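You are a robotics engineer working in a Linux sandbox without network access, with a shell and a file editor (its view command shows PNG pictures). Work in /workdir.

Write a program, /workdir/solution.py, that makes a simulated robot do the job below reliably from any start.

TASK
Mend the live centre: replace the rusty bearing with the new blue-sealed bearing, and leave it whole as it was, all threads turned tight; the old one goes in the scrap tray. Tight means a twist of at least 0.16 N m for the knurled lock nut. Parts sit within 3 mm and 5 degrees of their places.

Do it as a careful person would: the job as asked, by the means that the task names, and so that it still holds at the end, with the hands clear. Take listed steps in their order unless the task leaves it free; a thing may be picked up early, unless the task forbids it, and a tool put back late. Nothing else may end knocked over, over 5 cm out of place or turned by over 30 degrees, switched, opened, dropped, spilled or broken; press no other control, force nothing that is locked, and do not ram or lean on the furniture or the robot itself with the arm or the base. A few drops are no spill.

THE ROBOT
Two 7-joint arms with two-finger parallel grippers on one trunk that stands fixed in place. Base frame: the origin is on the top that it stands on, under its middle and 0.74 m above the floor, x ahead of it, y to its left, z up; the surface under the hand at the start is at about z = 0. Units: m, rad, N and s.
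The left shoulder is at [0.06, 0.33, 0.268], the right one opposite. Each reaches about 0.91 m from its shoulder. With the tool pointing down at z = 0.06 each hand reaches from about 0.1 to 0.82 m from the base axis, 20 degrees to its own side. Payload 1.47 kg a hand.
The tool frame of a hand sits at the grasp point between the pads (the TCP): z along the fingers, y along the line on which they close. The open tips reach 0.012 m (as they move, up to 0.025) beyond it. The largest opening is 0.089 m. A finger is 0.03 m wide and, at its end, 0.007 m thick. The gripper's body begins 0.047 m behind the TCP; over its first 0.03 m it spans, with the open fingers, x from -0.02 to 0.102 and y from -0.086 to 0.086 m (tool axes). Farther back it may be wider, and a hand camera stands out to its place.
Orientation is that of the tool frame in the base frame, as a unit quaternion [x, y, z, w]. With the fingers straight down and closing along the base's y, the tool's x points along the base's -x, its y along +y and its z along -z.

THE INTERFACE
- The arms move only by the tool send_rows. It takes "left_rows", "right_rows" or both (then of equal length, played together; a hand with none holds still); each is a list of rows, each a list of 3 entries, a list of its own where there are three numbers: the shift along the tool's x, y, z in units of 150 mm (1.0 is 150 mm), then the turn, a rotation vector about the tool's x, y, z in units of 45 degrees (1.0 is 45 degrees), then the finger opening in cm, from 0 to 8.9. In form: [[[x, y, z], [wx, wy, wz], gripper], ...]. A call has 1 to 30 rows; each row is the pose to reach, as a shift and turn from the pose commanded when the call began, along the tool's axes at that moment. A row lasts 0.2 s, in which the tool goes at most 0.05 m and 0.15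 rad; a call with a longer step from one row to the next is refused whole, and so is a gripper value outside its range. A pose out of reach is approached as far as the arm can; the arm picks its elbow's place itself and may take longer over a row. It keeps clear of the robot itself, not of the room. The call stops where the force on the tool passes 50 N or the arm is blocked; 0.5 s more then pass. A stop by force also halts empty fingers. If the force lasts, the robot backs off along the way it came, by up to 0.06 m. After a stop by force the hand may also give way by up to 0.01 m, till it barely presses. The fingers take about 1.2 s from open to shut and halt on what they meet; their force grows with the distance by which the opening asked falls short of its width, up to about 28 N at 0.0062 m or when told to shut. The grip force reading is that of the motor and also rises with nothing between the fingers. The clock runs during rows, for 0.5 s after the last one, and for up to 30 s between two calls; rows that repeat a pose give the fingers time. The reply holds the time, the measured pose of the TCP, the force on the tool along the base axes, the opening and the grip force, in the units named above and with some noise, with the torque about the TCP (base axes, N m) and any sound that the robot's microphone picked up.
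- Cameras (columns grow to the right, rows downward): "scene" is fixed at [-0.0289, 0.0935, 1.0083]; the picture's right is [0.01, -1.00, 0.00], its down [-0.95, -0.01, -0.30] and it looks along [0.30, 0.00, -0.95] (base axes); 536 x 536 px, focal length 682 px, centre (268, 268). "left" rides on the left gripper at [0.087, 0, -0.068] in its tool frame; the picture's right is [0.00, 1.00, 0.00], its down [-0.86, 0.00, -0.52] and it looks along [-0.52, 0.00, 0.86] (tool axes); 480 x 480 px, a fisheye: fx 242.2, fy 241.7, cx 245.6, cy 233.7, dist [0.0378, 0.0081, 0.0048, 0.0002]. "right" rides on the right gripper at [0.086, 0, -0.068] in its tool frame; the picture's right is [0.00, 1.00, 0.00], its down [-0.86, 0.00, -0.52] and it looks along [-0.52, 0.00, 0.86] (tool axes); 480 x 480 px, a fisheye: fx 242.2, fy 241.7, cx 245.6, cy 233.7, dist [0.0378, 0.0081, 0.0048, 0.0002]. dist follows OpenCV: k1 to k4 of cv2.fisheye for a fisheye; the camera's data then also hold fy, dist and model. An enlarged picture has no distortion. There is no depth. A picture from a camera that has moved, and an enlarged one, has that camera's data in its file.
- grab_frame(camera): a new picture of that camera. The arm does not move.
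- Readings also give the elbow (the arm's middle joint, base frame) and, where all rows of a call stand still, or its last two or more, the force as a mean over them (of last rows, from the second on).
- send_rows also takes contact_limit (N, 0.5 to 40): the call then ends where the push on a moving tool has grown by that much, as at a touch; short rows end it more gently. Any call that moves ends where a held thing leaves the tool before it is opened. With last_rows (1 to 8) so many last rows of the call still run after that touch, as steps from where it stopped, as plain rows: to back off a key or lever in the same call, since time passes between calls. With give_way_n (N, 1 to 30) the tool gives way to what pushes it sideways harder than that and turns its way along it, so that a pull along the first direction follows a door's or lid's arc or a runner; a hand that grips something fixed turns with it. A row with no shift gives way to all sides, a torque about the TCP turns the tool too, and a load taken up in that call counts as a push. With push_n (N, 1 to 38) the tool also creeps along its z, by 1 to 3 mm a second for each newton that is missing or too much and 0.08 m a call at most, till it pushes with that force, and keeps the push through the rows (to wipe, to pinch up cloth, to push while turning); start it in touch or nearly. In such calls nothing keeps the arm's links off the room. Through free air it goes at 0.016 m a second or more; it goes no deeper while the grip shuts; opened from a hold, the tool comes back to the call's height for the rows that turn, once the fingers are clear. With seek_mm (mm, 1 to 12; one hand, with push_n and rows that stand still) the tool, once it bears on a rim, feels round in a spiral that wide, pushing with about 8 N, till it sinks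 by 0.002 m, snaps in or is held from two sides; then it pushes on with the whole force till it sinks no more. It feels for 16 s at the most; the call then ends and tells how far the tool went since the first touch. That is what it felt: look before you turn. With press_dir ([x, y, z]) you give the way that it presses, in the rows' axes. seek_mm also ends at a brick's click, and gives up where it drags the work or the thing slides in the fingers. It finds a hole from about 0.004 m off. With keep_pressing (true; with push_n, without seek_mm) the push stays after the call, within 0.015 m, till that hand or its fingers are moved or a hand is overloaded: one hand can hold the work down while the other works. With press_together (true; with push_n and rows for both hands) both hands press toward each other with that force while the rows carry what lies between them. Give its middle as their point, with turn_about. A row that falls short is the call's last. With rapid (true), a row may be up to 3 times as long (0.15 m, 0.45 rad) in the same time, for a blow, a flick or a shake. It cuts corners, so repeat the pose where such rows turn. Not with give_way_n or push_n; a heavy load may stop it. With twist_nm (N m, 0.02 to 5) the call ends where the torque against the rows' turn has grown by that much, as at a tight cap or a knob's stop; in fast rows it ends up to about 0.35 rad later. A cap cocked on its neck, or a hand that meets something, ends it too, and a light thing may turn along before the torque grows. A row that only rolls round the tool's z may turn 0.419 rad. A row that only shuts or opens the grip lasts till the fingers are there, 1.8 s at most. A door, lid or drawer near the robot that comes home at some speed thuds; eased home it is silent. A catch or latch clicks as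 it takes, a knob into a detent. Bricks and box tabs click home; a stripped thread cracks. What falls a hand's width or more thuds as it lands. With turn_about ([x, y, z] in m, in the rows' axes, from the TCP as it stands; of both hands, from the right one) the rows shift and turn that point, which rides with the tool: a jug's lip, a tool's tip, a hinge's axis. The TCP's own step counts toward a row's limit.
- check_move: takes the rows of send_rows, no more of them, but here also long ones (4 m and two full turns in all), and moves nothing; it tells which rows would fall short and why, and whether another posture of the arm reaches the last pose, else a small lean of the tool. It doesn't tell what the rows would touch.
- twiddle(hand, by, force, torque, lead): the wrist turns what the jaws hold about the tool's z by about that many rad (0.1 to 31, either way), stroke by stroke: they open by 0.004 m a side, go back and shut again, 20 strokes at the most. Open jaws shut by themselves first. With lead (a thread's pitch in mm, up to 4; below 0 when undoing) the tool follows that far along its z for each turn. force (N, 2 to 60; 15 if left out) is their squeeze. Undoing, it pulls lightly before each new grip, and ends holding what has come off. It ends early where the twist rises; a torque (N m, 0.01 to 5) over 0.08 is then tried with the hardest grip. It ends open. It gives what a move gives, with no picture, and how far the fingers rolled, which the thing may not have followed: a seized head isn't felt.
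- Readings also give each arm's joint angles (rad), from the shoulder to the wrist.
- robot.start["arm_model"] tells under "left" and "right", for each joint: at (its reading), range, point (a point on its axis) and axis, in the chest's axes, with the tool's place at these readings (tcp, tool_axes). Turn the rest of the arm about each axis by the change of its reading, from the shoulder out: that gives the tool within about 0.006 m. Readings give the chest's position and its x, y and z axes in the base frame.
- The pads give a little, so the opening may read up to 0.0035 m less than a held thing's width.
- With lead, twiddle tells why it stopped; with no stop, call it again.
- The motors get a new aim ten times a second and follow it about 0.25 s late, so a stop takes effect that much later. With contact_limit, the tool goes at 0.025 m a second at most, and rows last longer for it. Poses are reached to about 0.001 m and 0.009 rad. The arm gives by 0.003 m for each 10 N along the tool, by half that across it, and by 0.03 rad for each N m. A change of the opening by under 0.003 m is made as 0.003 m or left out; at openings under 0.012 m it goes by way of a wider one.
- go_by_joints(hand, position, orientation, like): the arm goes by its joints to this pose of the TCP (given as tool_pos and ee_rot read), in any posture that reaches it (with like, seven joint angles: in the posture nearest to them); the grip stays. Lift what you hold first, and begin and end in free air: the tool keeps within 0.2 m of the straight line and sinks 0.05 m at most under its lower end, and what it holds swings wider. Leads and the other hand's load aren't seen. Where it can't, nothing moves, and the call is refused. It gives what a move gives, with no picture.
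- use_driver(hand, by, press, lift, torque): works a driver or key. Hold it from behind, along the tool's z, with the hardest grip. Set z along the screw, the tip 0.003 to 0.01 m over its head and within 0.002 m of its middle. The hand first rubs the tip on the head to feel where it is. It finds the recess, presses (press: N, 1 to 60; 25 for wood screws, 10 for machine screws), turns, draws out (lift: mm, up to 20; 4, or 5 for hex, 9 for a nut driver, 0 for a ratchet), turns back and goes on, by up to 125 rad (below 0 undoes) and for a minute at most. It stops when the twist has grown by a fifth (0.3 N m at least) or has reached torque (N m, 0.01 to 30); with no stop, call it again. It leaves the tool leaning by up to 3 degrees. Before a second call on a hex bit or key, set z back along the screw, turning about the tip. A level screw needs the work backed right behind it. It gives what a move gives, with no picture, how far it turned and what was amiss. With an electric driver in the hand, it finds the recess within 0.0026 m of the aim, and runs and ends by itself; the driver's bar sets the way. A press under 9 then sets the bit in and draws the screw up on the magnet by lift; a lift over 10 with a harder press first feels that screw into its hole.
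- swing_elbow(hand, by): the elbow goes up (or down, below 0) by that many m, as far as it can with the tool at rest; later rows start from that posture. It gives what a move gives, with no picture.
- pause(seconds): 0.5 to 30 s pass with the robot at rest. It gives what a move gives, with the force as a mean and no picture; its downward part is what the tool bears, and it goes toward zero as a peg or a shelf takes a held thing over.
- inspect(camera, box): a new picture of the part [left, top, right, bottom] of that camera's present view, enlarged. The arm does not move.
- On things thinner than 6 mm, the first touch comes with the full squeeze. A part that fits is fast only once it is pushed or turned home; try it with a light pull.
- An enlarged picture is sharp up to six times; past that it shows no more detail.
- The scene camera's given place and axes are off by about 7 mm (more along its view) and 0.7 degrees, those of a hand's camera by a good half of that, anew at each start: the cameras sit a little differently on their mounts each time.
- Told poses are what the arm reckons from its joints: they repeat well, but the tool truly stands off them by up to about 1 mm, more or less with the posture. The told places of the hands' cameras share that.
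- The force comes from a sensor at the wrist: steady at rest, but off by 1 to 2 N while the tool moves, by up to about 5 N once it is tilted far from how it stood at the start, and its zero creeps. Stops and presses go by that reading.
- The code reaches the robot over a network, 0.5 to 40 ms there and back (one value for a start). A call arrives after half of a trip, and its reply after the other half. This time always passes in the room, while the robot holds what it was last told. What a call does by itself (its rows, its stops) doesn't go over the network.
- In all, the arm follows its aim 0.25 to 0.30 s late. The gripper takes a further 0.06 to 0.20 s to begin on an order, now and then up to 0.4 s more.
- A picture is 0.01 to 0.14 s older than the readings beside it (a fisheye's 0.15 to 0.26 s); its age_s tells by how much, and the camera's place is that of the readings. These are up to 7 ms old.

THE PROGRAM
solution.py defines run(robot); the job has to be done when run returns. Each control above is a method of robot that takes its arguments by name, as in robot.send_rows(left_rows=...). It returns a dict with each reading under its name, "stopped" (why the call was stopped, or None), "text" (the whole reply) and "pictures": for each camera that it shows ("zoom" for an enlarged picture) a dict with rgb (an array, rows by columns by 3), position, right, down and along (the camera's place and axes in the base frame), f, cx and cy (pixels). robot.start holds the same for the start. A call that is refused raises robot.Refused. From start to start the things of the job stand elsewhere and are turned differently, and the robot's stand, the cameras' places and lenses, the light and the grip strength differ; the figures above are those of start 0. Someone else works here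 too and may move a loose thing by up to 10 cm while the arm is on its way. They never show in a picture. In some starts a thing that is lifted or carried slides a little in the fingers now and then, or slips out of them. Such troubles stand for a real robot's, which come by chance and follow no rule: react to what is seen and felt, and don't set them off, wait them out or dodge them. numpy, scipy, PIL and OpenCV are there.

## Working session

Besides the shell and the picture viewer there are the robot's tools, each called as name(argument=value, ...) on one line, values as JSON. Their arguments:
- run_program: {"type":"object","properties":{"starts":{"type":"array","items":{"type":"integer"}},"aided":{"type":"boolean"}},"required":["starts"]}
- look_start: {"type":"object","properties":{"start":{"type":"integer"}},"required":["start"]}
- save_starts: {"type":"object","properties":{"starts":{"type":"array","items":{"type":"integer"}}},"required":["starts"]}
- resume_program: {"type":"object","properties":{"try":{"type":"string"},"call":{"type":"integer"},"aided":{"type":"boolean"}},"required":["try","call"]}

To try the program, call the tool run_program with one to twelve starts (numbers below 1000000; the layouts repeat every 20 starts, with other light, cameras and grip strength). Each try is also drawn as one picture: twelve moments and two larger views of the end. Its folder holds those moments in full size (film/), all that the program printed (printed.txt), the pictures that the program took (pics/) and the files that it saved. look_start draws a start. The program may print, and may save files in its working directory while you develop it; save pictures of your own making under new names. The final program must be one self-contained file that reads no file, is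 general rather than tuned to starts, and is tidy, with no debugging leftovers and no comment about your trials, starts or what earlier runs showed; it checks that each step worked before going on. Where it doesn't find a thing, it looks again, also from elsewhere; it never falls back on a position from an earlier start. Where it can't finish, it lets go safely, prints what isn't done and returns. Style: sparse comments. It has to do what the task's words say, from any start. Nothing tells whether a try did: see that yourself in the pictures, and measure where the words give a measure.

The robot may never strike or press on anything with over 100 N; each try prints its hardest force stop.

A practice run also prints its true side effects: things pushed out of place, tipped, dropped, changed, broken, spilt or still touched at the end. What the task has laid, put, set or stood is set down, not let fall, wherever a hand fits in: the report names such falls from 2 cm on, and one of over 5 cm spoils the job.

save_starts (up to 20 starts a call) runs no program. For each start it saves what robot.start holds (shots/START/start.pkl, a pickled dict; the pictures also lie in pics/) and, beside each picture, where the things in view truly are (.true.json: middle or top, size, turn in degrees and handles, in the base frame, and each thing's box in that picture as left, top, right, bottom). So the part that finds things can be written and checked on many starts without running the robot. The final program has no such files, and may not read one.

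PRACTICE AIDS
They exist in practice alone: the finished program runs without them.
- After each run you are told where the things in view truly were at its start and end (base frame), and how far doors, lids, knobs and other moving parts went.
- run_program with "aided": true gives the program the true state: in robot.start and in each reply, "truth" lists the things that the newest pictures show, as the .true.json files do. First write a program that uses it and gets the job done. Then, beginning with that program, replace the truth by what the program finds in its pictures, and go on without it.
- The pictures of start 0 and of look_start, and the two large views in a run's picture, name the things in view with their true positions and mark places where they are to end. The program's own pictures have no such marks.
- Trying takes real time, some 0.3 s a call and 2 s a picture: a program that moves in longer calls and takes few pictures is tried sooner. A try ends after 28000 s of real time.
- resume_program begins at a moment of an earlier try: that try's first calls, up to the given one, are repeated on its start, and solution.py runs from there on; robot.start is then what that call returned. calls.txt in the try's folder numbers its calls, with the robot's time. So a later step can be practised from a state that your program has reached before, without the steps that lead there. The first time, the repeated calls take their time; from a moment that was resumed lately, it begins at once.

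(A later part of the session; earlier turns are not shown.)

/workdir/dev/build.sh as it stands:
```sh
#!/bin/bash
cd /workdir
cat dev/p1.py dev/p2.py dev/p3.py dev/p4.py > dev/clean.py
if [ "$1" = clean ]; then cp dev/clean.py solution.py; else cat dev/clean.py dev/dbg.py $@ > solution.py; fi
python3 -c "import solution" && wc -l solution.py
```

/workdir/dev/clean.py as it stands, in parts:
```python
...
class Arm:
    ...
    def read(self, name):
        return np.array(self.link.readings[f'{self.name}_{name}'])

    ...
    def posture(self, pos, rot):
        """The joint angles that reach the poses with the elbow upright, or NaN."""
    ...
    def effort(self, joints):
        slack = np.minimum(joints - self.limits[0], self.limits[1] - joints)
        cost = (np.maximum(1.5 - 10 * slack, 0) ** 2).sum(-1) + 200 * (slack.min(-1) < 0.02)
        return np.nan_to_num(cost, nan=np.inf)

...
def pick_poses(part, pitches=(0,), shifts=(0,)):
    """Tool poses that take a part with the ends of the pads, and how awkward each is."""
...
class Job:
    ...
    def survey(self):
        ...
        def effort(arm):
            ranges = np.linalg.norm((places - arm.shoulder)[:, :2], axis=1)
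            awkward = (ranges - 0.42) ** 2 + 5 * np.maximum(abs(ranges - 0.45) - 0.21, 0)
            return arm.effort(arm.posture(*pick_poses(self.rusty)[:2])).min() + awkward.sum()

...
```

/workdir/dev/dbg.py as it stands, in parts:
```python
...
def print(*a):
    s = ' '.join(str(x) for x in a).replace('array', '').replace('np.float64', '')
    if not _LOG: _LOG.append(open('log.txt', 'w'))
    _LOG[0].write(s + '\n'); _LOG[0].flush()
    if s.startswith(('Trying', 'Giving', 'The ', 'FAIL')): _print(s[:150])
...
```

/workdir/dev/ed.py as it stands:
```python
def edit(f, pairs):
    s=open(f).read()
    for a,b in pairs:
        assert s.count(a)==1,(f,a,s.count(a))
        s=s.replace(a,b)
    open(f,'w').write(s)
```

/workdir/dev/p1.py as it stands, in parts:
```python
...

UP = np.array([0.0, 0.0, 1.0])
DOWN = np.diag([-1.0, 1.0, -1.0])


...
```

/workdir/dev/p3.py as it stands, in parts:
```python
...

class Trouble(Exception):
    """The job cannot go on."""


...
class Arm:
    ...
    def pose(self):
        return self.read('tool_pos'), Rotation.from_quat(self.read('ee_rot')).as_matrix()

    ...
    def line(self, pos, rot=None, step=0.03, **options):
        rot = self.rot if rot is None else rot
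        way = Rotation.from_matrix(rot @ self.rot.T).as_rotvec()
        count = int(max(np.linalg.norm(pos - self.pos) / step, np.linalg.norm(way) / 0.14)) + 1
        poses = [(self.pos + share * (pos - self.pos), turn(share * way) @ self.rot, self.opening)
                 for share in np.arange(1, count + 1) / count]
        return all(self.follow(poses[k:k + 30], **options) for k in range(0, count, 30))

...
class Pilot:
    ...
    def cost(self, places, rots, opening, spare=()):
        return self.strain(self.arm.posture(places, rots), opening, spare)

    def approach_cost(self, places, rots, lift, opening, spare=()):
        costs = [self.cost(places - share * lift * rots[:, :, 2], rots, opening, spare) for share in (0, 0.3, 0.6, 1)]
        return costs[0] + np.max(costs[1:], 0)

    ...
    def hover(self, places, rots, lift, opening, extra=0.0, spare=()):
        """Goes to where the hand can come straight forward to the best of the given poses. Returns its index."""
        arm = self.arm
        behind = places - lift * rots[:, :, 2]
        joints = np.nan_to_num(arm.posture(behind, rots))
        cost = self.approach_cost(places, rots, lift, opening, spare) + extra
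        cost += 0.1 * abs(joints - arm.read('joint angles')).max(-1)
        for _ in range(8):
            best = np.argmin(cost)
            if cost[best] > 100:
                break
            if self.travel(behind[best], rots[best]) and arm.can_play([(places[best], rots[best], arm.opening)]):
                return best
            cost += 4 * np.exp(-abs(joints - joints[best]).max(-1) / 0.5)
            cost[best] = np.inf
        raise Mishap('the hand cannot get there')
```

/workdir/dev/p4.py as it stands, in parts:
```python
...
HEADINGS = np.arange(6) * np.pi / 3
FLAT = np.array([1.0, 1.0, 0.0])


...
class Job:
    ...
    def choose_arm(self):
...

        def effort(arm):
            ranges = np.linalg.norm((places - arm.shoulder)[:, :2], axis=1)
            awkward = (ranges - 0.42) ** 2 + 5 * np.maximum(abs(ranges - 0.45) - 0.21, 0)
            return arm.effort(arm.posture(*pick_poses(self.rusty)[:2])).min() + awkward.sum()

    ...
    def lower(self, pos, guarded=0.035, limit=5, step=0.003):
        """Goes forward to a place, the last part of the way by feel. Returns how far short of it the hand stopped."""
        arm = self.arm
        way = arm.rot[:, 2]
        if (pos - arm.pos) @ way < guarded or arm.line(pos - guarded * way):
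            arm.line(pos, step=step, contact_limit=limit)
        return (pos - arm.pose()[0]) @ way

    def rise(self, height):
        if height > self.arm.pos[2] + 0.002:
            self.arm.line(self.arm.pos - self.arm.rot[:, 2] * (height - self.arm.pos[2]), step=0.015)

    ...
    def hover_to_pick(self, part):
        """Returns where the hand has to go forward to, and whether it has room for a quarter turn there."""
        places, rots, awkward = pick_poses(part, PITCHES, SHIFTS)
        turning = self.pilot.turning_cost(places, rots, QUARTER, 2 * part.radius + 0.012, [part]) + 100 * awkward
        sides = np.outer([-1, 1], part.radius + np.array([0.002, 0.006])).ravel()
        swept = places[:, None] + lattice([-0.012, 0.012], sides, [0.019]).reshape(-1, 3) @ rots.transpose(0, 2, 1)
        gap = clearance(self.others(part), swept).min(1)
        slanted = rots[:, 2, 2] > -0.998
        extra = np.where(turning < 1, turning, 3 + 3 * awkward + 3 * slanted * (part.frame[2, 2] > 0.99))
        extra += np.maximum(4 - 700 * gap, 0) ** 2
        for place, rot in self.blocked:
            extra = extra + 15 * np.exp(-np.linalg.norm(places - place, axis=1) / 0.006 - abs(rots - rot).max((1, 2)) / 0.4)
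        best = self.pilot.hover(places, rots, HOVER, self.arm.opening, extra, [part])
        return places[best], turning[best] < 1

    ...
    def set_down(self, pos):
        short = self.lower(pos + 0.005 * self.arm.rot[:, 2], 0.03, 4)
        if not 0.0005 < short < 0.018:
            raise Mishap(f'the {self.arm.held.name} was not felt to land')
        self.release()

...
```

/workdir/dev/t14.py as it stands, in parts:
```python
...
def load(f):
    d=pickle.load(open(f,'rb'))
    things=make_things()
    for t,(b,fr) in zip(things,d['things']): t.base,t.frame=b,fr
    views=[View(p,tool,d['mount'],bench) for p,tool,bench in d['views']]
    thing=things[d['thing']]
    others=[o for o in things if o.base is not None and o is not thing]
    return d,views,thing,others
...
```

```bash
cd /workdir; dev/build.sh; cat > dev/t27.py <<'E'
import sys,os,pickle
sys.path.insert(0,'/workdir'); os.chdir('/tmp')
exec(open('/workdir/dev/clean.py').read())
np.set_printoptions(precision=2, suppress=True, linewidth=250)
class Stop(Exception): pass
def choose(self):
    things=[t for t in (self.plate, self.tray, self.blue) if t.base is not None]
    places = [thing.base for thing in things]
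    out=[]
    for arm,other in (self.arms,self.arms[::-1]):
        ranges = np.linalg.norm((places - arm.shoulder)[:, :2], axis=1)
        oth = np.linalg.norm((places - other.shoulder)[:, :2], axis=1)
        awkward = (ranges - 0.42) ** 2 + 5 * np.maximum(abs(ranges - 0.45) - 0.21, 0)
        out.append('%s e=%.2f awk=%.2f oth=%.2f ranges %s'%(arm.name,arm.effort(arm.posture(*pick_poses(self.rusty)[:2])).min(),awkward.sum(),2*np.maximum(0.25-oth,0).sum(),ranges))
    print(S,int(S)%20,[(t.name[:4],t.base[:2]) for t in things],'|',' | '.join(out))
    raise Stop
Job.choose_arm=choose
for S in sorted(sys.argv[1:],key=lambda s:int(s)%20):
    class R:
        start=pickle.load(open('/workdir/shots/%s/start.pkl'%S,'rb'))
        Refused=Exception
    J=Job(R())
    try: J.survey()
    except Stop: pass
    except AttributeError: print(S,'plate not seen at first')
E
python3 dev/t27.py $(ls shots) | sed 's/array//g'
```

```text
1438 solution.py
0 0 [('plat', ([0.28, 0.16])), ('scra', ([ 0.28, -0.14])), ('blue', ([0.36, 0.22]))] | left e=0.00 awk=0.04 oth=0.00 ranges [0.28 0.52 0.32] | right e=0.00 awk=0.07 oth=0.00 ranges [0.54 0.29 0.62]
1 1 [('plat', ([0.26, 0.17])), ('scra', ([ 0.25, -0.13])), ('blue', ([0.12, 0.21]))] | left e=0.00 awk=0.64 oth=0.00 ranges [0.25 0.5  0.14] | right e=0.00 awk=0.05 oth=0.23 ranges [0.54 0.28 0.54]
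81 1 [('plat', ([0.26, 0.15])), ('scra', ([ 0.26, -0.15])), ('blue', ([0.13, 0.19]))] | left e=0.00 awk=0.51 oth=0.00 ranges [0.27 0.52 0.16] | right e=0.00 awk=0.04 oth=0.18 ranges [0.52 0.27 0.52]
2 2 [('plat', ([0.2 , 0.51])), ('scra', ([0.21, 0.2 ])), ('blue', ([0.15, 0.62]))] | left e=0.36 awk=0.32 oth=0.00 ranges [0.23 0.2  0.3 ] | right e=inf awk=2.91 oth=0.13 ranges [0.85 0.55 0.95]
3 3 [('plat', ([0.27, 0.16])), ('scra', ([ 0.26, -0.14])), ('blue', ([0.41, 0.15]))] | left e=0.00 awk=0.03 oth=0.00 ranges [0.27 0.52 0.39] | right e=0.00 awk=0.06 oth=0.00 ranges [0.53 0.28 0.59]
4 4 [('plat', ([0.26, 0.15])), ('scra', ([ 0.26, -0.15])), ('blue', ([0.19, 0.21]))] | left e=0.00 awk=0.40 oth=0.00 ranges [0.27 0.52 0.18] | right e=0.00 awk=0.05 oth=0.14 ranges [0.52 0.27 0.55]
84 4 [('plat', ([0.27, 0.17])), ('scra', ([ 0.26, -0.13])), ('blue', ([0.18, 0.21]))] | left e=0.00 awk=0.43 oth=0.00 ranges [0.26 0.5  0.17] | right e=0.00 awk=0.05 oth=0.16 ranges [0.54 0.28 0.56]
5 5 [('plat', ([ 0.21, -0.  ])), ('scra', ([ 0.21, -0.31])), ('blue', ([0.1 , 0.19]))] | left e=0.00 awk=0.61 oth=0.19 ranges [0.36 0.65 0.14] | right e=0.00 awk=0.51 oth=0.21 ranges [0.36 0.15 0.52]
85 5 [('plat', ([ 0.2 , -0.01])), ('scra', ([ 0.21, -0.29])), ('blue', ([0.1 , 0.19]))] | left e=0.00 awk=0.60 oth=0.19 ranges [0.36 0.64 0.15] | right e=0.00 awk=0.52 oth=0.21 ranges [0.36 0.15 0.52]
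6 6 [('plat', ([0.21, 0.01])), ('scra', ([ 0.21, -0.29])), ('blue', ([0.3 , 0.22]))] | left e=0.00 awk=0.07 oth=0.19 ranges [0.35 0.63 0.27] | right e=0.00 awk=0.53 oth=0.00 ranges [0.38 0.16 0.6 ]
7 7 [('plat', ([0.21, 0.51])), ('scra', ([0.2, 0.2])), ('blue', ([0.04, 0.8 ]))] | left e=0.11 awk=0.33 oth=0.00 ranges [0.24 0.19 0.47] | right e=inf awk=4.03 oth=0.14 ranges [0.86 0.55 1.13]
87 7 [('plat', ([0.21, 0.51])), ('scra', ([0.2 , 0.21])), ('blue', ([0.04, 0.8 ]))] | left e=0.17 awk=0.37 oth=0.00 ranges [0.24 0.19 0.47] | right e=inf awk=4.02 oth=0.15 ranges [0.86 0.56 1.13]
8 8 [('plat', ([ 0.22, -0.1 ])), ('scra', ([ 0.21, -0.39])), ('blue', ([0.17, 0.04]))] | left e=0.00 awk=0.49 oth=0.17 ranges [0.45 0.74 0.31] | right e=0.00 awk=0.46 oth=0.00 ranges [0.28 0.16 0.39]
88 8 [('plat', ([ 0.2, -0.1])), ('scra', ([ 0.22, -0.39])), ('blue', ([0.15, 0.04]))] | left e=0.00 awk=0.47 oth=0.17 ranges [0.45 0.73 0.31] | right e=0.00 awk=0.46 oth=0.00 ranges [0.27 0.17 0.38]
9 9 [('plat', ([0.23, 0.5 ])), ('scra', ([0.21, 0.22])), ('blue', ([0.04, 0.69]))] | left e=0.13 awk=0.36 oth=0.00 ranges [0.24 0.19 0.36] | right e=inf awk=3.30 oth=0.15 ranges [0.84 0.57 1.02]
10 10 [('plat', ([0.21, 0.52])), ('scra', ([0.21, 0.21])), ('blue', ([0.17, 0.69]))] | left e=0.02 awk=0.34 oth=0.00 ranges [0.25 0.19 0.38] | right e=inf awk=3.44 oth=0.13 ranges [0.86 0.56 1.03]
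90 10 [('plat', ([0.22, 0.52])), ('scra', ([0.21, 0.21])), ('blue', ([0.18, 0.69]))] | left e=0.00 awk=0.31 oth=0.00 ranges [0.25 0.19 0.38] | right e=inf awk=3.47 oth=0.11 ranges [0.86 0.56 1.03]
11 11 [('plat', ([0.26, 0.16])), ('scra', ([ 0.25, -0.16])), ('blue', ([0.31, 0.37]))] | left e=0.00 awk=0.06 oth=0.00 ranges [0.27 0.52 0.25] | right e=0.00 awk=0.54 oth=0.00 ranges [0.53 0.26 0.74]
12 12 [('plat', ([ 0.21, -0.09])), ('scra', ([ 0.21, -0.37])), ('blue', ([0.19, 0.07]))] | left e=0.00 awk=0.41 oth=0.19 ranges [0.44 0.72 0.29] | right e=0.00 awk=0.51 oth=0.00 ranges [0.28 0.16 0.42]
13 13 [('plat', ([0.26, 0.15])), ('scra', ([ 0.26, -0.16])), ('blue', ([0.33, 0.03]))] | left e=0.00 awk=0.04 oth=0.00 ranges [0.26 0.52 0.4 ] | right e=0.00 awk=0.04 oth=0.00 ranges [0.52 0.26 0.45]
114 14 [('plat', ([ 0.14, -0.06])), ('scra', ([ 0.34, -0.27])), ('blue', ([0.05, 0.13]))] | left e=0.00 awk=0.33 oth=0.00 ranges [0.4  0.66 0.2 ] | right e=0.00 awk=0.04 oth=0.10 ranges [0.28 0.29 0.46]
134 14 [('plat', ([ 0.14, -0.04])), ('scra', ([ 0.35, -0.26])), ('blue', ([0.05, 0.15]))] | left e=0.00 awk=0.41 oth=0.00 ranges [0.38 0.65 0.18] | right e=0.00 awk=0.03 oth=0.14 ranges [0.3  0.3  0.48]
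14 14 [('plat', ([ 0.14, -0.06])), ('scra', ([ 0.35, -0.27])), ('blue', ([0.04, 0.14]))] | left e=0.00 awk=0.38 oth=0.00 ranges [0.4  0.66 0.19] | right e=0.00 awk=0.04 oth=0.13 ranges [0.28 0.3  0.47]
34 14 [('plat', ([ 0.12, -0.07])), ('scra', ([ 0.36, -0.26])), ('blue', ([0.02, 0.13]))] | left e=0.00 awk=0.29 oth=0.00 ranges [0.4  0.66 0.21] | right e=0.00 awk=0.04 oth=0.09 ranges [0.27 0.31 0.46]
54 14 [('plat', ([ 0.15, -0.06])), ('scra', ([ 0.36, -0.27])), ('blue', ([0.04, 0.14]))] | left e=0.00 awk=0.39 oth=0.00 ranges [0.4  0.66 0.19] | right e=0.00 awk=0.03 oth=0.12 ranges [0.29 0.3  0.47]
74 14 [('plat', ([ 0.15, -0.07])), ('scra', ([ 0.35, -0.27])), ('blue', ([0.05, 0.14]))] | left e=0.00 awk=0.41 oth=0.00 ranges [0.4  0.67 0.19] | right e=0.00 awk=0.04 oth=0.12 ranges [0.28 0.3  0.47]
94 14 [('plat', ([ 0.12, -0.06])), ('scra', ([ 0.35, -0.26])), ('blue', ([0.02, 0.14]))] | left e=0.00 awk=0.32 oth=0.00 ranges [0.4  0.66 0.2 ] | right e=0.00 awk=0.04 oth=0.10 ranges [0.27 0.3  0.47]
15 15 [('plat', ([0.2 , 0.51])), ('scra', ([0.21, 0.21])), ('blue', ([0.08, 0.72]))] | left e=0.33 awk=0.40 oth=0.00 ranges [0.23 0.19 0.39] | right e=inf awk=3.55 oth=0.16 ranges [0.85 0.56 1.05]
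16 16 [('plat', ([0.26, 0.15])), ('scra', ([ 0.26, -0.16])), ('blue', ([0.35, 0.29]))] | left e=0.00 awk=0.05 oth=0.00 ranges [0.27 0.52 0.29] | right e=0.00 awk=0.20 oth=0.00 ranges [0.52 0.27 0.68]
17 17 [('plat', ([0.21, 0.5 ])), ('scra', ([0.19, 0.22])), ('blue', ([0.05, 0.66]))] | left e=0.47 awk=0.50 oth=0.00 ranges [0.23 0.17 0.33] | right e=inf awk=3.14 oth=0.20 ranges [0.85 0.57 0.99]
18 18 [('plat', ([0.27, 0.17])), ('scra', ([ 0.28, -0.14])), ('blue', ([0.22, 0.4 ]))] | left e=0.00 awk=0.40 oth=0.00 ranges [0.27 0.51 0.18] | right e=0.00 awk=0.58 oth=0.14 ranges [0.54 0.29 0.75]
98 18 [('plat', ([0.25, 0.18])), ('scra', ([ 0.25, -0.12])), ('blue', ([0.22, 0.4 ]))] | left e=0.07 awk=0.42 oth=0.00 ranges [0.24 0.49 0.17] | right e=0.00 awk=0.56 oth=0.17 ranges [0.54 0.28 0.74]
19 19 [('plat', ([0.21, 0.51])), ('scra', ([0.21, 0.21])), ('blue', ([0.2 , 0.75]))] | left e=0.18 awk=0.34 oth=0.00 ranges [0.24 0.19 0.44] | right e=inf awk=3.76 oth=0.14 ranges [0.85 0.56 1.09]
```

```bash
cd /workdir; ls runs/033_start144 | tr '\n' ' '; python3 dev/t22.py 033_start144 693 "j.cone.base=None if 0 else j.cone.base; j.arm.opening=0.07; j.hover_to_pick(j.cone)" 8; grep -n "search cone\|examine\|Trying" runs/033_start144/log.txt | tail -30 | cut -c1-260
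```

```text
calls.txt film film.png log.txt pics printed.txt room.png search_116.pkl search_131.pkl search_212.pkl search_230.pkl search_387.pkl search_404.pkl search_468.pkl search_491.pkl search_503.pkl search_687.pkl search_693.pkl search_704.pkl search_710.pkl search_721.pkl search_727.pkl search_738.pkl search_744.pkl search_755.pkl search_761.pkl search_772.pkl search_778.pkl search_789.pkl search_795.pkl search_806.pkl search_812.pkl search_823.pkl search_829.pkl search_840.pkl search_846.pkl search_857.pkl search_863.pkl solution.py state_131.pkl state_144.pkl state_151.pkl state_157.pkl state_164.pkl state_171.pkl state_178.pkl state_185.pkl state_230.pkl state_241.pkl state_255.pkl state_26.pkl state_294.pkl state_32.pkl state_327.pkl state_340.pkl state_353.pkl state_366.pkl state_39.pkl state_404.pkl state_417.pkl state_429.pkl state_442.pkl state_503.pkl state_510.pkl state_535.pkl state_542.pkl state_549.pkl state_556.pkl state_563.pkl state_648.pkl state_661.pkl state_693.pkl state_710.pkl state_727.pkl state_744.pkl state_761.pkl state_778.pkl state_795.pkl state_812.pkl state_829.pkl state_846.pkl state_863.pkl state_92.pkl at [0.1712 0.1966 0.33  ] [ 1.361  0.208  0.003  1.491 -0.003  1.44   2.955] None [('plate', array([0.2599, 0.1601, 0.    ])), ('scrap tray', array([ 0.2598, -0.1397,  0.    ])), ('spindle', array([0.2599, 0.1601, 0.    ])), ('cone head', array([0.1796, 0.3574, 0.0491])), ('lock nut', array([0.2599, 0.1601, 0.0776])), ('red bearing', array([0.2599, 0.1601, 0.0662])), ('spacer', array([0.2599, 0.1601, 0.0483])), ('rusty bearing', array([ 0.2591, -0.1401,  0.004 ])), ('blue bearing', array([0.2599, 0.1601, 0.036 ]))]
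walls [(array([0.0008, 1.    , 0.    ]), np.float64(0.6930552512116005)), (array([-0.0008, -1.    , -0.    ]), np.float64(1.0072593569716055)), (array([ 1.    , -0.0008, -0.    ]), np.float64(0.7094098658305027))]
115.94 (28.4 66.3 21.0) [0.1705 0.3116 0.0423] pitch 0.40 [ 1.4   0.32  0.    2.03 -0.03  0.39  0.05] | other:s14:10 other:s15:-18 other:s16:-20 solid3:s5:3 solid3:s6:-13 solid3:s7:-2 effort 0.0
126.70 (33.2 72.9 20.4) [0.1715 0.3165 0.0423] pitch 0.40 [ 1.4   0.34  0.    2.01 -0.03  0.4   0.05] | other:s14:8 other:s15:-20 other:s16:-23 solid3:s5:3 solid3:s6:-14 solid3:s7:-4 effort 0.0
139.98 (38.7 81.4 19.6) [0.1726 0.3224 0.0423] pitch 0.40 [ 1.4   0.36  0.    1.98 -0.03  0.41  0.05] | other:s14:7 other:s15:-23 other:s16:-27 solid3:s5:4 solid3:s6:-15 solid3:s7:-5 effort 0.0
154.87 (43.8 90.4 20.4) [0.1738 0.3282 0.0423] pitch 0.40 [ 1.4   0.37  0.    1.95 -0.03  0.41  0.05] | other:s14:5 other:s15:-25 other:s16:-31 solid3:s5:5 solid3:s6:-15 solid3:s7:-6 effort 0.0
167.40 (48.1 98.1 21.0) [0.1748 0.3331 0.0423] pitch 0.40 [ 1.4   0.39  0.    1.93 -0.03  0.42  0.05] | other:s14:4 other:s15:-27 other:s16:-34 other:s17:7 solid3:s5:6 solid3:s6:-15 solid3:s7:-7 solid4:s15:9 effort 0.0
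277.76 (84.5 171.7 21.3) [0.1709 0.3137 0.0409] pitch 0.20 [ 1.4   0.47  0.    1.69 -0.01  0.78  0.03] | other:s14:-2 other:s15:-38 other:s16:-49 other:s17:-17 solid3:s5:3 solid3:s6:-15 solid3:s7:-6 solid4:s14:6 solid4:s15:2 solid4:s16:6 effort 0.0
293.83 (90.7 182.2 20.7) [0.1719 0.3186 0.0409] pitch 0.20 [ 1.4   0.49  0.    1.67 -0.01  0.79  0.03] | other:s14:-2 other:s15:-39 other:s16:-51 other:s17:-21 solid3:s5:3 solid3:s6:-15 solid3:s7:-7 solid4:s14:6 solid4:s15:1 solid4:s16:4 effort 0.0
311.80 (97.3 194.3 20.0) [0.1731 0.3245 0.0409] pitch 0.20 [ 1.4   0.51  0.    1.64 -0.01  0.8   0.03] | other:s14:-3 other:s15:-41 other:s16:-53 other:s17:-25 solid3:s5:4 solid3:s6:-15 solid3:s7:-7 solid4:s14:5 solid4:s15:-1 solid4:s16:2 effort 0.0
0 max 111.06 mean 62.79 20 other:s5:-13 other:s6:-47 other:s7:-51 other:s13:-19 other:s14:-22 other:s15:-14 other:s16:-3 solid4:s5:10 solid4:s6:-4 solid4:s7:2 effort 0.0
0.17 max 129.19 mean 78.11 21 other:s1:2 other:s3:7 other:s5:-24 other:s6:-56 other:s7:-54 other:s13:-15 other:s14:-20 other:s15:-12 other:s16:0 solid4:s5:6 solid4:s6:-8 solid4:s7:1 effort 0.0
0.2 max 159.60 mean 95.37 23 other:s1:-11 other:s3:-9 other:s5:-36 other:s6:-66 other:s7:-57 other:s11:4 other:s13:-7 other:s14:-19 other:s15:-10 other:s16:5 solid3:s6:7 solid4:s1:8 solid4:s5:0 solid4:s6:-14 solid4:s7:-2 effort 0.0
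0.25 max 239.59 mean 127.40 29 other:s0:3 other:s1:-24 other:s3:-34 other:s5:-50 other:s6:-65 other:s7:-53 other:s10:4 other:s11:-33 other:s12:-42 other:s14:-19 other:s15:-5 solid4:s1:7 solid4:s3:0 solid4:s5:-5 solid4:s6:-11 solid4:s7:1 effort 0.0
0.33 max 326.45 mean 168.27 36 other:s0:-8 other:s1:-47 other:s3:-55 other:s5:-63 other:s6:-70 other:s7:-58 other:s10:1 other:s11:-35 other:s12:-42 other:s13:6 other:s14:-24 other:s15:-10 other:s16:9 solid4:s1:4 solid4:s3:-2 solid4:s5:-8 solid4:s6:-7 effort 0.0
0.42 max 412.64 mean 139.22 72 other:s0:-12 other:s1:-56 other:s3:-59 other:s5:-70 other:s6:-81 other:s7:-69 other:s10:-6 other:s11:-38 other:s12:-38 other:s13:-5 other:s14:-34 other:s15:-22 other:s16:-5 solid4:s1:-2 solid4:s3:-4 solid4:s5:-14 solid4:s6:5 effort 0.0
847:   search cone head 1 views 0.55 4.1s [('1.00', ([0.1656, 0.32  , 0.027 ]), ([-0.33, -0.8 , -0.5 ])), ('0.58', ([0.1536, 0.348 , 0.026 ]), ([-0., -1.,  0.])), ('0.56', ([0.6256, 0.414 , 0.026 ]), ([ 0.2 , -0.98,  0.  ])), ('0.52', ([0.4296, 0.202 , 0.026 ]
848:   search cone head 1 views 0.18 0.3s [('1.00', ([0.1696, 0.318 , 0.027 ]), ([-0.17, -0.85, -0.5 ])), ('0.47', ([0.1556, 0.346 , 0.026 ]), ([-0., -1.,  0.])), ('0.43', ([0.0896, 0.368 , 0.026 ]), ([-0.56, -0.83,  0.  ])), ('0.41', ([0.1836, 0.286 , 0.026 ]
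851:   search cone head 2 views 0.05153882032022075 1.1s [('0.84', ([0.1726, 0.318 , 0.027 ]), ([-0.17, -0.85, -0.5 ])), ('0.34', ([0.1691, 0.349 , 0.026 ]), ([-0.2 , -0.98,  0.  ])), ('0.21', ([0.1818, 0.2897, 0.026 ]), ([-0.71,  0.71,  0.  ]))]
852:   examine cone head True [0.1696 0.318  0.027 ] est [0.1801 0.3559 0.0491] true [0.173, 0.317, 0.027] tilt 120 z [-0.021, 0.076] @1142 err [-0.4  1.  -0. ] [-0.1694 -0.8515 -0.4962]
857:Trying again: the hand cannot get there.
869:   search cone head 1 views 0.55 3.9s [('1.00', ([0.1701, 0.3179, 0.027 ]), ([-0.17, -0.85, -0.5 ])), ('0.57', ([0.1581, 0.3459, 0.026 ]), ([-0., -1.,  0.])), ('0.54', ([0.4301, 0.1999, 0.026 ]), ([0.98, 0.2 , 0.  ])), ('0.53', ([0.4341, 0.1639, 0.026 ]), 
870:   search cone head 1 views 0.18 0.4s [('1.00', ([0.1708, 0.3185, 0.027 ]), ([-0.17, -0.85, -0.5 ])), ('0.47', ([0.1921, 0.2959, 0.026 ]), ([-0.71,  0.71,  0.  ])), ('0.45', ([0.1701, 0.3559, 0.027 ]), ([-0.17, -0.85, -0.5 ])), ('0.40', ([0.0821, 0.3739, 0
873:   search cone head 2 views 0.05153882032022075 1.3s [('0.93', ([0.1717, 0.3195, 0.027 ]), ([-0.17, -0.85, -0.5 ])), ('0.26', ([0.1912, 0.3428, 0.026 ]), ([-0.38, -0.92,  0.  ])), ('0.22', ([0.1417, 0.306 , 0.026 ]), ([ 0.2 , -0.98,  0.  ])), ('0.21', ([0.
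874:   examine cone head True [0.1708 0.3185 0.027 ] est [0.1793 0.3574 0.0491] true [0.173, 0.317, 0.027] tilt 120 z [-0.021, 0.076] @1167 err [-1.3  2.5 -0. ] [-0.1694 -0.8515 -0.4962]
879:Trying again: the hand cannot get there.
891:   search cone head 1 views 0.55 4.1s [('1.00', ([0.1713, 0.3194, 0.027 ]), ([-0.17, -0.85, -0.5 ])), ('0.66', ([0.1573, 0.3474, 0.026 ]), ([-0., -1.,  0.])), ('0.53', ([0.4333, 0.1774, 0.026 ]), ([1., 0., 0.])), ('0.51', ([0.1373, 0.3154, 0.026 ]), ([-0.8
892:   search cone head 1 views 0.18 0.3s [('1.00', ([0.1693, 0.3174, 0.027 ]), ([-0.17, -0.85, -0.5 ])), ('0.43', ([0.1553, 0.3454, 0.026 ]), ([-0., -1.,  0.])), ('0.39', ([0.0893, 0.3674, 0.026 ]), ([-0.56, -0.83,  0.  ])), ('0.37', ([0.1833, 0.2854, 0.026 ]
895:   search cone head 2 views 0.05153882032022075 1.3s [('0.93', ([0.171 , 0.3199, 0.027 ]), ([-0.17, -0.85, -0.5 ])), ('0.31', ([0.1882, 0.3439, 0.026 ]), ([-0.2 , -0.98,  0.  ])), ('0.21', ([0.1807, 0.2884, 0.026 ]), ([-0.71,  0.71,  0.  ]))]
896:   examine cone head True [0.1693 0.3174 0.027 ] est [0.1785 0.3578 0.0491] true [0.173, 0.317, 0.027] tilt 120 z [-0.021, 0.076] @1193 err [-2.   2.9 -0. ] [-0.1694 -0.8515 -0.4962]
901:Trying again: the hand cannot get there.
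913:   search cone head 1 views 0.55 3.7s [('1.00', ([0.1705, 0.3178, 0.027 ]), ([-0.17, -0.85, -0.5 ])), ('0.56', ([0.1565, 0.3478, 0.026 ]), ([-0., -1.,  0.])), ('0.54', ([0.6245, 0.4138, 0.026 ]), ([ 0.2 , -0.98,  0.  ])), ('0.53', ([0.4325, 0.1758, 0.026 ]
914:   search cone head 1 views 0.18 0.4s [('1.00', ([0.1705, 0.3178, 0.027 ]), ([-0.17, -0.85, -0.5 ])), ('0.47', ([0.1905, 0.2938, 0.026 ]), ([-0.71,  0.71,  0.  ])), ('0.46', ([0.1565, 0.3458, 0.026 ]), ([-0., -1.,  0.])), ('0.42', ([0.0865, 0.3698, 0.026 ]
917:   search cone head 2 views 0.05153882032022075 1.2s [('0.94', ([0.1722, 0.3202, 0.027 ]), ([-0.17, -0.85, -0.5 ])), ('0.26', ([0.191 , 0.3435, 0.026 ]), ([-0.38, -0.92,  0.  ])), ('0.22', ([0.182 , 0.2895, 0.026 ]), ([-0.71,  0.71,  0.  ]))]
918:   examine cone head True [0.1705 0.3178 0.027 ] est [0.1798 0.3581 0.0491] true [0.173, 0.317, 0.027] tilt 120 z [-0.021, 0.076] @1219 err [-0.8  3.2 -0. ] [-0.1694 -0.8515 -0.4962]
923:Trying again: the hand cannot get there.
935:   search cone head 1 views 0.55 3.6s [('1.00', ([0.1658, 0.3201, 0.027 ]), ([-0.33, -0.8 , -0.5 ])), ('0.57', ([0.1538, 0.3481, 0.026 ]), ([-0., -1.,  0.])), ('0.55', ([0.6258, 0.4141, 0.026 ]), ([ 0.2 , -0.98,  0.  ])), ('0.52', ([0.4298, 0.2001, 0.026 ]
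936:   search cone head 1 views 0.18 0.4s [('1.00', ([0.1698, 0.3181, 0.027 ]), ([-0.17, -0.85, -0.5 ])), ('0.50', ([0.1558, 0.3461, 0.026 ]), ([-0., -1.,  0.])), ('0.38', ([0.1918, 0.2954, 0.026 ]), ([-0.71,  0.71,  0.  ])), ('0.38', ([0.0718, 0.3861, 0.026 ]
939:   search cone head 2 views 0.05153882032022075 1.2s [('0.85', ([0.1722, 0.3191, 0.027 ]), ([-0.17, -0.85, -0.5 ])), ('0.33', ([0.1692, 0.3491, 0.026 ]), ([-0.2 , -0.98,  0.  ])), ('0.20', ([0.1812, 0.2891, 0.026 ]), ([-0.71,  0.71,  0.  ]))]
940:   examine cone head True [0.1698 0.3181 0.027 ] est [0.1798 0.357  0.0491] true [0.173, 0.317, 0.027] tilt 120 z [-0.021, 0.076] @1245 err [-0.8  2.1 -0. ] [-0.1694 -0.8515 -0.4962]
945:Trying again: the hand cannot get there.
957:   search cone head 1 views 0.55 3.8s [('1.00', ([0.1718, 0.319 , 0.027 ]), ([-0.17, -0.85, -0.5 ])), ('0.56', ([0.1578, 0.347 , 0.026 ]), ([-0., -1.,  0.])), ('0.52', ([0.4338, 0.165 , 0.026 ]), ([1., 0., 0.])), ('0.52', ([0.4298, 0.203 , 0.026 ]), ([1., 
958:   search cone head 1 views 0.18 0.4s [('1.00', ([0.1718, 0.317 , 0.027 ]), ([-0.17, -0.85, -0.5 ])), ('0.51', ([0.1598, 0.345 , 0.026 ]), ([-0., -1.,  0.])), ('0.38', ([0.0918, 0.3663, 0.026 ]), ([-0.56, -0.83,  0.  ])), ('0.32', ([0.1358, 0.313 , 0.026 ]
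961:   search cone head 2 views 0.05153882032022075 1.2s [('0.85', ([0.172 , 0.3194, 0.027 ]), ([-0.17, -0.85, -0.5 ])), ('0.28', ([0.169 , 0.3494, 0.026 ]), ([-0.2 , -0.98,  0.  ])), ('0.22', ([0.181 , 0.2887, 0.026 ]), ([-0.71,  0.71,  0.  ]))]
962:   examine cone head True [0.1718 0.317  0.027 ] est [0.1795 0.3573 0.0491] true [0.173, 0.317, 0.027] tilt 120 z [-0.021, 0.076] @1271 err [-1.   2.4 -0. ] [-0.1694 -0.8515 -0.4962]
967:Trying again: the hand cannot get there./workdir/dev/t22.py:27: RuntimeWarning: invalid value encountered in multiply
  ex=extra+0*cost
```

```bash
cd /workdir; for i in 1 2 3 4; do cp dev/p$i.py dev/p${i}_v5.py; done; python3 - <<'E'
exec(open('dev/ed.py').read())
edit('dev/p1.py',[("UP = np.array([0.0, 0.0, 1.0])\n","UP = np.array([0.0, 0.0, 1.0])\nFLAT = np.array([1.0, 1.0, 0.0])\n")])
edit('dev/p3.py',[
("class Trouble(Exception):",'''def way_back(rots):
    """Where the hand backs off to for each metre of height: straight up, or slanting if it is pitched."""
    return UP - rots[..., 2] * FLAT


class Trouble(Exception):'''),
("costs = [self.cost(places - share * lift * rots[:, :, 2], rots, opening, spare) for share in (0, 0.3, 0.6, 1)]",
 "costs = [self.cost(places + share * lift * way_back(rots), rots, opening, spare) for share in (0, 0.3, 0.6, 1)]"),
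("behind = places - lift * rots[:, :, 2]","behind = places + lift * way_back(rots)"),
('"""Goes to where the hand can come straight forward to the best of the given poses. Returns its index."""',
 '"""Goes to where the hand can come straight down to the best of the given poses. Returns its index."""'),
])
edit('dev/p4.py',[
("FLAT = np.array([1.0, 1.0, 0.0])\n",""),
('''        """Goes forward to a place, the last part of the way by feel. Returns how far short of it the hand stopped."""
        arm = self.arm
        way = arm.rot[:, 2]
        if (pos - arm.pos) @ way < guarded or arm.line(pos - guarded * way):
            arm.line(pos, step=step, contact_limit=limit)
        return (pos - arm.pose()[0]) @ way
''','''        """Goes down to a place, the last part of the way by feel. Returns how far above it the hand stopped."""
        arm = self.arm
        if arm.pos[2] < pos[2] + guarded or arm.line(pos + guarded * way_back(arm.rot)):
            arm.line(pos, step=step, contact_limit=limit)
        return arm.pose()[0][2] - pos[2]
'''),
("self.arm.line(self.arm.pos - self.arm.rot[:, 2] * (height - self.arm.pos[2]), step=0.015)",
 "self.arm.line(self.arm.pos + (height - self.arm.pos[2]) * way_back(self.arm.rot), step=0.015)"),
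('''        short = self.lower(pos + 0.005 * self.arm.rot[:, 2], 0.03, 4)
        if not 0.0005 < short < 0.018:''','''        short = self.lower(pos - 0.008 * way_back(self.arm.rot), 0.033, 4)
        if not 0.0005 < short < 0.021:'''),
('''        def effort(arm):
            ranges = np.linalg.norm((places - arm.shoulder)[:, :2], axis=1)
            awkward = (ranges - 0.42) ** 2 + 5 * np.maximum(abs(ranges - 0.45) - 0.21, 0)
''','''        def effort(arm):
            own, other = [np.linalg.norm((places - arm.shoulder * [1, side, 1])[:, :2], axis=1) for side in (1, -1)]
            awkward = (own - 0.42) ** 2 + 5 * np.maximum(abs(own - 0.45) - 0.21, 0) + 2 * np.maximum(0.25 - other, 0)
'''),
("Returns where the hand has to go forward to,","Returns where the hand has to go down to,"),
])
E
sed -i 's/behind = places - lift \* rots\[:, :, 2\]/behind = places + lift * way_back(rots)/' dev/t22.py
dev/build.sh; grep -n "hover .* strain [3-9]\|hover .* strain [1-9][0-9]" runs/033_start194/log.txt | cut -c1-200 | head -20; ls runs/033_start194 | grep state | tr '\n' ' '
```

```text
1442 solution.py
26:   hover right [ 0.1416 -0.0558  0.162 ] strain 7.85 q [ 1.278 -0.569  0.007  2.754  0.003  0.958 -2.255]
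42:   hover right [ 0.1416 -0.0558  0.2142] strain 5.84 q [ 1.213 -0.639  0.063  2.642  0.038  1.141  2.815]
95:   hover right [ 0.1416 -0.0558  0.1395] strain 8.21 q [ 1.22  -0.524  0.065  2.794  0.045  0.871  2.815]
160:   hover right [ 0.1406 -0.0559  0.1505] strain 6.81 q [ 1.227 -0.553  0.059  2.779  0.038  0.92   2.822]
275:   hover right [ 0.2822 -0.3978  0.1379] strain 3.54 q [-0.293 -0.785 -0.002  2.951 -0.005  0.979  0.099]
642:   hover right [ 0.2078 -0.1635  0.1422] strain 4.88 q [ 0.846 -0.852 -0.005  2.969  0.     1.028 -2.3  ]
state_1042.pkl state_1084.pkl state_137.pkl state_16.pkl state_185.pkl state_196.pkl state_203.pkl state_211.pkl state_24.pkl state_262.pkl state_273.pkl state_280.pkl state_289.pkl state_337.pkl state_348.pkl state_388.pkl state_397.pkl state_453.pkl state_468.pkl state_483.pkl state_514.pkl state_550.pkl state_598.pkl state_61.pkl state_642.pkl state_68.pkl state_685.pkl state_728.pkl state_776.pkl state_783.pkl state_816.pkl state_82.pkl state_829.pkl state_871.pkl state_884.pkl state_896.pkl state_911.pkl state_950.pkl state_957.pkl 
```

```bash
cd /workdir; python3 dev/t22.py 033_start194 16 "j.pull_off(j.cone) if 0 else j.pilot.hover(*pick_poses(j.cone)[:2],0.08,0.068,spare=j.stack)" 6 2>&1 | cut -c1-260 | tail -12;  python3 dev/t22.py 033_start194 68 "j.pilot.hover(*pick_poses(j.red)[:2],0.05,0.05,spare=j.stack)" 6 2>&1 | cut -c1-260 | tail -12; sed -n 20,50p runs/033_start194/log.txt | cut -c1-200
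```

```text
11.43 (7.8 3.6 0.0) [ 0.1416 -0.0558  0.082 ] pitch 0.00 [ 1.28 -0.57 -0.    2.76  0.    0.96 -2.25] | cells:s10:-1 cells:s13:-11 cells:s14:4 effort 0.0
11.77 (9.2 2.5 0.0) [ 0.1416 -0.0558  0.082 ] pitch 0.00 [ 1.28 -0.57 -0.    2.76  0.    0.96 -2.65] | cells:s13:-17 cells:s14:4 effort 0.0
19.09 (11.7 6.8 0.0) [ 0.1416 -0.0558  0.082 ] pitch 0.00 [ 1.28 -0.57 -0.    2.76  0.    0.96  2.85] | cells:s5:7 cells:s6:-8 cells:s7:-7 cells:s13:-7 cells:s14:4 effort 0.0
19.28 (11.0 8.2 0.0) [ 0.1416 -0.0558  0.082 ] pitch 0.00 [ 1.28 -0.57 -0.    2.76  0.    0.96 -1.86] | cells:s2:9 cells:s8:5 cells:s9:-2 cells:s10:-13 cells:s13:0 cells:s14:4 effort 0.0
42.31 (22.5 19.6 0.0) [ 0.1416 -0.0558  0.082 ] pitch 0.00 [ 1.28 -0.57 -0.    2.76  0.    0.96 -0.68] | cells:s4:2 cells:s8:-7 cells:s9:-20 cells:s10:-14 cells:s11:9 cells:s12:9 cells:s14:4 effort 0.0
42.51 (22.5 19.5 0.0) [ 0.1416 -0.0558  0.082 ] pitch 0.00 [ 1.28 -0.57 -0.    2.76  0.    0.96  2.46] | cells:s1:2 cells:s5:-7 cells:s6:-20 cells:s7:-14 cells:s13:8 cells:s14:4 effort 0.0
0 max 3.56 mean 3.14 29 cells:s13:-7 effort 0.0
0.17 max 3.56 mean 3.14 29 cells:s13:-7 effort 0.0
0.2 max 3.56 mean 1.28 89 cells:s13:-7 effort 0.0
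0.25 max 3.56 mean 0.57 89 cells:s13:-7 effort 0.0
0.33 max 3.70 mean 0.37 87 cells:s13:-7 effort 0.0
0.42 max 3.95 mean 0.30 88 cells:s13:-8 effort 0.0
13.67 (7.6 5.9 0.0) [ 0.1416 -0.0558  0.0919] pitch 0.00 [ 1.28 -0.53 -0.    2.79  0.    0.88  2.85] | cells:s6:8 cells:s7:-7 cells:s13:-7 cells:s14:6 effort 0.0
13.78 (8.6 4.8 0.0) [ 0.1416 -0.0558  0.0919] pitch 0.00 [ 1.28 -0.53 -0.    2.79  0.    0.88 -2.25] | cells:s10:-1 cells:s13:-13 cells:s14:6 effort 0.0
15.19 (9.4 5.4 0.0) [ 0.1416 -0.0558  0.0919] pitch 0.00 [ 1.28 -0.53 -0.    2.79  0.    0.88 -2.65] | cells:s13:-18 cells:s14:6 effort 0.0
19.61 (10.3 8.9 0.0) [ 0.1416 -0.0558  0.0919] pitch 0.00 [ 1.28 -0.53 -0.    2.79  0.    0.88 -1.86] | cells:s9:-2 cells:s10:-13 cells:s13:-1 cells:s14:6 effort 0.0
26.39 (10.0 16.3 0.0) [ 0.1416 -0.0558  0.0919] pitch 0.00 [ 1.28 -0.53 -0.    2.79  0.    0.88  2.46] | cells:s6:1 cells:s7:-17 cells:s13:8 cells:s14:6 effort 0.0
26.63 (10.0 16.4 0.0) [ 0.1416 -0.0558  0.0919] pitch 0.00 [ 1.28 -0.53 -0.    2.79  0.    0.88 -0.68] | cells:s9:1 cells:s10:-17 cells:s11:9 cells:s12:9 cells:s14:6 effort 0.0
0 max 21.94 mean 7.34 22 cells:s6:0 cells:s7:-18 cells:s13:-18 cells:s14:-4 effort 0.0
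0.17 max 20.40 mean 3.40 50 cells:s0:5 cells:s5:9 cells:s6:-0 cells:s7:-14 cells:s13:-22 effort 0.0
0.2 max 12.34 mean 2.43 52 cells:s0:4 cells:s6:-1 cells:s7:-13 cells:s13:-7 effort 0.0
0.25 max 5.30 mean 1.06 80 cells:s6:6 cells:s7:-10 effort 0.0
0.33 max 8.01 mean 0.87 83 cells:s0:7 cells:s6:2 cells:s7:-14 effort 0.0
0.42 max 11.84 mean 1.01 84 cells:s0:0 cells:s5:9 cells:s6:-1 cells:s7:-17 cells:s13:7 effort 0.0
>> put_by cone head t=20 #16
>> pull_off cone head t=20 #16
      #17 22.6 send1 p=[0.1414, -0.0563, 0.17] yaw=-144 tilt=0.2 F=[0.0, 0.2, -0.2] Tz=0.010 w=0.0680  
      #18 23.6 go_b p=[0.1409, -0.056, 0.2498] yaw=-144 tilt=0.4 F=[0.0, 0.1, -0.2] Tz=-0.010 w=0.0680  
      #19 24.6 go_b p=[0.1412, -0.0558, 0.2499] yaw=-158 tilt=0.2 F=[0.1, 0.0, 0.0] Tz=0.000 w=0.0680  
      #20 25.6 go_b p=[0.141, -0.0558, 0.1618] yaw=-158 tilt=0.2 F=[0.0, 0.1, -0.1] Tz=0.010 w=0.0680  
   hover right [ 0.1416 -0.0558  0.162 ] strain 7.85 q [ 1.278 -0.569  0.007  2.754  0.003  0.958 -2.255]
      #22 31.6 send27 p=[0.1417, -0.0562, 0.0822] yaw=-157 tilt=0.1 F=[-0.2, -0.2, 0.0] Tz=0.010 w=0.0680 {'contact_limit': 5} 
      #23 33.1 send2 p=[0.1417, -0.0559, 0.0824] yaw=-157 tilt=0.0 F=[-0.1, 0.1, 0.1] Tz=0.010 w=0.0521  
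      #24 37.0 send17 p=[0.1414, -0.0554, 0.1621] yaw=-157 tilt=0.0 F=[0.0, 0.0, -6.3] Tz=0.000 w=0.0521  
>> park cone head t=37 #24
      #25 39.0 go_b p=[0.1413, -0.0559, 0.2497] yaw=-158 tilt=0.0 F=[0.1, 0.0, -6.2] Tz=-0.010 w=0.0521  
The test lets the cone head fall at 2 of 18 [ 0.178 -0.144  0.25 ]
      #26 40.4 send4 p=[0.1777, -0.144, 0.25] yaw=-144 tilt=0.2 F=[0.1, 0.3, 0.0] Tz=0.000 w=0.0548  
      SOUND heard: thud
      #27 42.3 send3 p=[0.1777, -0.1439, 0.25] yaw=-144 tilt=0.1 F=[0.1, 0.3, 0.1] Tz=0.000 w=0.0000  
Trying again: the cone head has slipped out.
>> recover cone head t=42 #27
      #28 44.0 send1 p=[0.1777, -0.1439, 0.2499] yaw=-144 tilt=0.1 F=[0.1, 0.3, 0.1] Tz=0.010 w=0.0680  
      #29 45.5 send1 p=[0.1777, -0.1439, 0.2499] yaw=-144 tilt=0.1 F=[0.0, 0.3, 0.1] Tz=0.000 w=0.0243  
      #30 52.3 go_b p=[0.1415, -0.0556, 0.2501] yaw=-90 tilt=0.1 F=[0.2, 0.3, 0.0] Tz=0.000 w=0.0243  
      #31 53.2 go_b p=[0.1415, -0.0555, 0.214] yaw=-90 tilt=0.3 F=[-0.1, 0.3, -0.1] Tz=0.000 w=0.0243  
   hover right [ 0.1416 -0.0558  0.2142] strain 5.84 q [ 1.213 -0.639  0.063  2.642  0.038  1.141  2.815]
      #33 59.5 send29 p=[0.1418, -0.0564, 0.1272] yaw=-90 tilt=0.2 F=[0.4, 0.1, 0.1] Tz=0.010 w=0.0243 {'contact_limit': 5} 
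      #34 61.2 send6 p=[0.1411, -0.0555, 0.2142] yaw=-90 tilt=0.2 F=[0.2, 0.3, -0.3] Tz=0.000 w=0.0243  
   felt cone head False -6.5 mm over its seat
>> hunt cone head t=61 #34
      #35 62.1 go_b p=[0.1416, -0.0561, 0.2499] yaw=-90 tilt=0.2 F=[-0.1, 0.4, 0.0] Tz=-0.010 w=0.0243  
      #36 64.2 go_b p=[0.2284, -0.2314, 0.2999] yaw=-60 tilt=0.1 F=[0.1, 0.1, -0.1] Tz=0.000 w=0.0243  
      #39 66.3 go_b p=[0.2784, -0.1436, 0.3] yaw=0 tilt=0.4 F=[-0.3, 0.1, 0.0] Tz=-0.010 w=0.0243  
      #42 69.1 go_b p=[0.1281, -0.0572, 0.3001] yaw=120 tilt=0.3 F=[0.5, 0.4, -0.3] Tz=0.000 w=0.0243  
```

View /workdir/runs/033_start194/room.png

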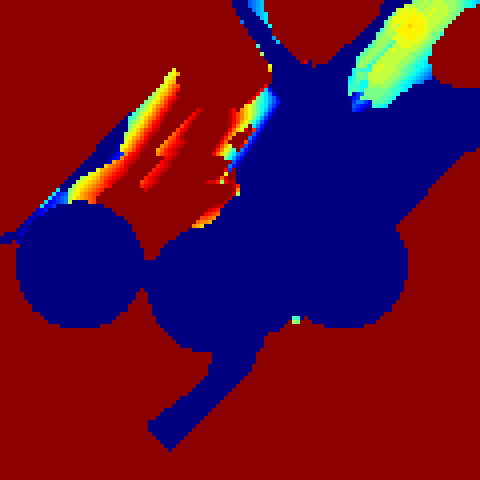

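```bash
cd /workdir; sed -n 1,20p runs/033_start194/log.txt | cut -c1-250; ls runs/033_start194/pics | head -30 | tr '\n' ' '
```

```text
   spot plate True 
   spot scrap tray True est [ 0.36  -0.265  0.   ] true [0.354, -0.269, 0.014] tilt 0 z [0.0, 0.028] @0 err [6. 4. 0.]
   spot blue bearing True est [0.035  0.1437 0.    ] true [0.044, 0.141, 0.006] tilt 0 z [0.0, 0.012] @0 err [-9.   2.7  0. ]
      #1 2.1 go_b p=[0.4622, 0.0143, 0.4195] yaw=180 tilt=0.0 F=[-0.1, 0.1, 0.0] Tz=0.010 w=0.0888  
      #2 5.7 go_b p=[0.4117, 0.1407, 0.48] yaw=-22 tilt=0.2 F=[0.0, -0.2, 0.0] Tz=0.010 w=0.0888  
   hover left [0.4121 0.1407 0.48  ] strain 0.00 q [ 0.529 -0.141 -0.03   1.457 -0.003  1.822  0.105]
      #4 8.7 go_b p=[0.102, -0.2122, 0.3398] yaw=-100 tilt=0.0 F=[-0.1, 0.1, -0.2] Tz=0.000 w=0.0888  
      #7 11.4 go_b p=[0.2249, -0.1804, 0.3395] yaw=-50 tilt=0.2 F=[0.1, 0.0, -0.2] Tz=0.000 w=0.0888  
      #10 13.3 go_b p=[0.2793, -0.0644, 0.3397] yaw=0 tilt=0.3 F=[-0.1, 0.2, -0.2] Tz=0.000 w=0.0888  
   spot plate True 
   spot scrap tray True est [ 0.3462 -0.2638  0.    ] true [0.354, -0.269, 0.014] tilt 0 z [0.0, 0.028] @13 err [-7.8  5.2  0. ]
   spot blue bearing False est [0.035  0.1437 0.    ] true [0.044, 0.141, 0.006] tilt 0 z [0.0, 0.012] @13 err [-9.   2.7  0. ]
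      #13 18.8 go_b p=[0.1413, -0.0562, 0.3296] yaw=-144 tilt=0.2 F=[-0.1, 0.2, -0.1] Tz=0.000 w=0.0888  
      #14 20.0 go_b p=[0.1414, -0.0558, 0.1705] yaw=-144 tilt=0.1 F=[-0.1, 0.2, -0.3] Tz=0.010 w=0.0888  
   share 0.75
   mount 0.7475714376698369 [ 0.0019 -0.0004 -0.0085 -0.0013  0.0074  0.0022] [ 0.1416 -0.0558  0.    ]
   spot scrap tray True est [ 0.3516 -0.2658  0.    ] true [0.354, -0.269, 0.014] tilt 0 z [0.0, 0.028] @20 err [-2.4  3.2  0. ]
   spot blue bearing False est [0.035  0.1437 0.    ] true [0.044, 0.141, 0.006] tilt 0 z [0.0, 0.012] @20 err [-9.   2.7  0. ]
   calibrated right None [ 0.0019 -0.0004 -0.0085 -0.0013  0.0074  0.0022] est [ 0.1416 -0.0558  0.032 ] true [0.141, -0.057, 0.076] tilt 0 z [0.032, 0.121] @20 err [0.6 1.2 0.5] walls [(([-0.71,  0.7 ,  0.  ]), (0.52)), (([ 0.71, -0.7 , -0.  ]), (1.
>> put_by cone head t=20 #16
000_left.json 000_left.png 000_right.json 000_right.png 000_scene.json 000_scene.png 006_right.json 006_right.png 007_zoom.json 007_zoom.png 010_right.json 010_right.png 011_zoom.json 011_zoom.png 013_right.json 013_right.png 014_zoom.json 014_zoom.png 018_right.json 018_right.png 019_zoom.json 019_zoom.png 046_right.json 046_right.png 047_zoom.json 047_zoom.png 050_right.json 050_right.png 051_zoom.json 051_zoom.png 
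```

```bash
cd /workdir/runs/033_start194/pics; python3 -c "
from PIL import Image
fs=['000_left','000_right','006_right','010_right','013_right','018_right']
im=Image.new('RGB',(1440,960))
for k,f in enumerate(fs): im.paste(Image.open(f+'.png').resize((480,480)),(k%3*480,k//3*480))
im.save('/workdir/dev/o.png')"
```

```text
(no output)
```

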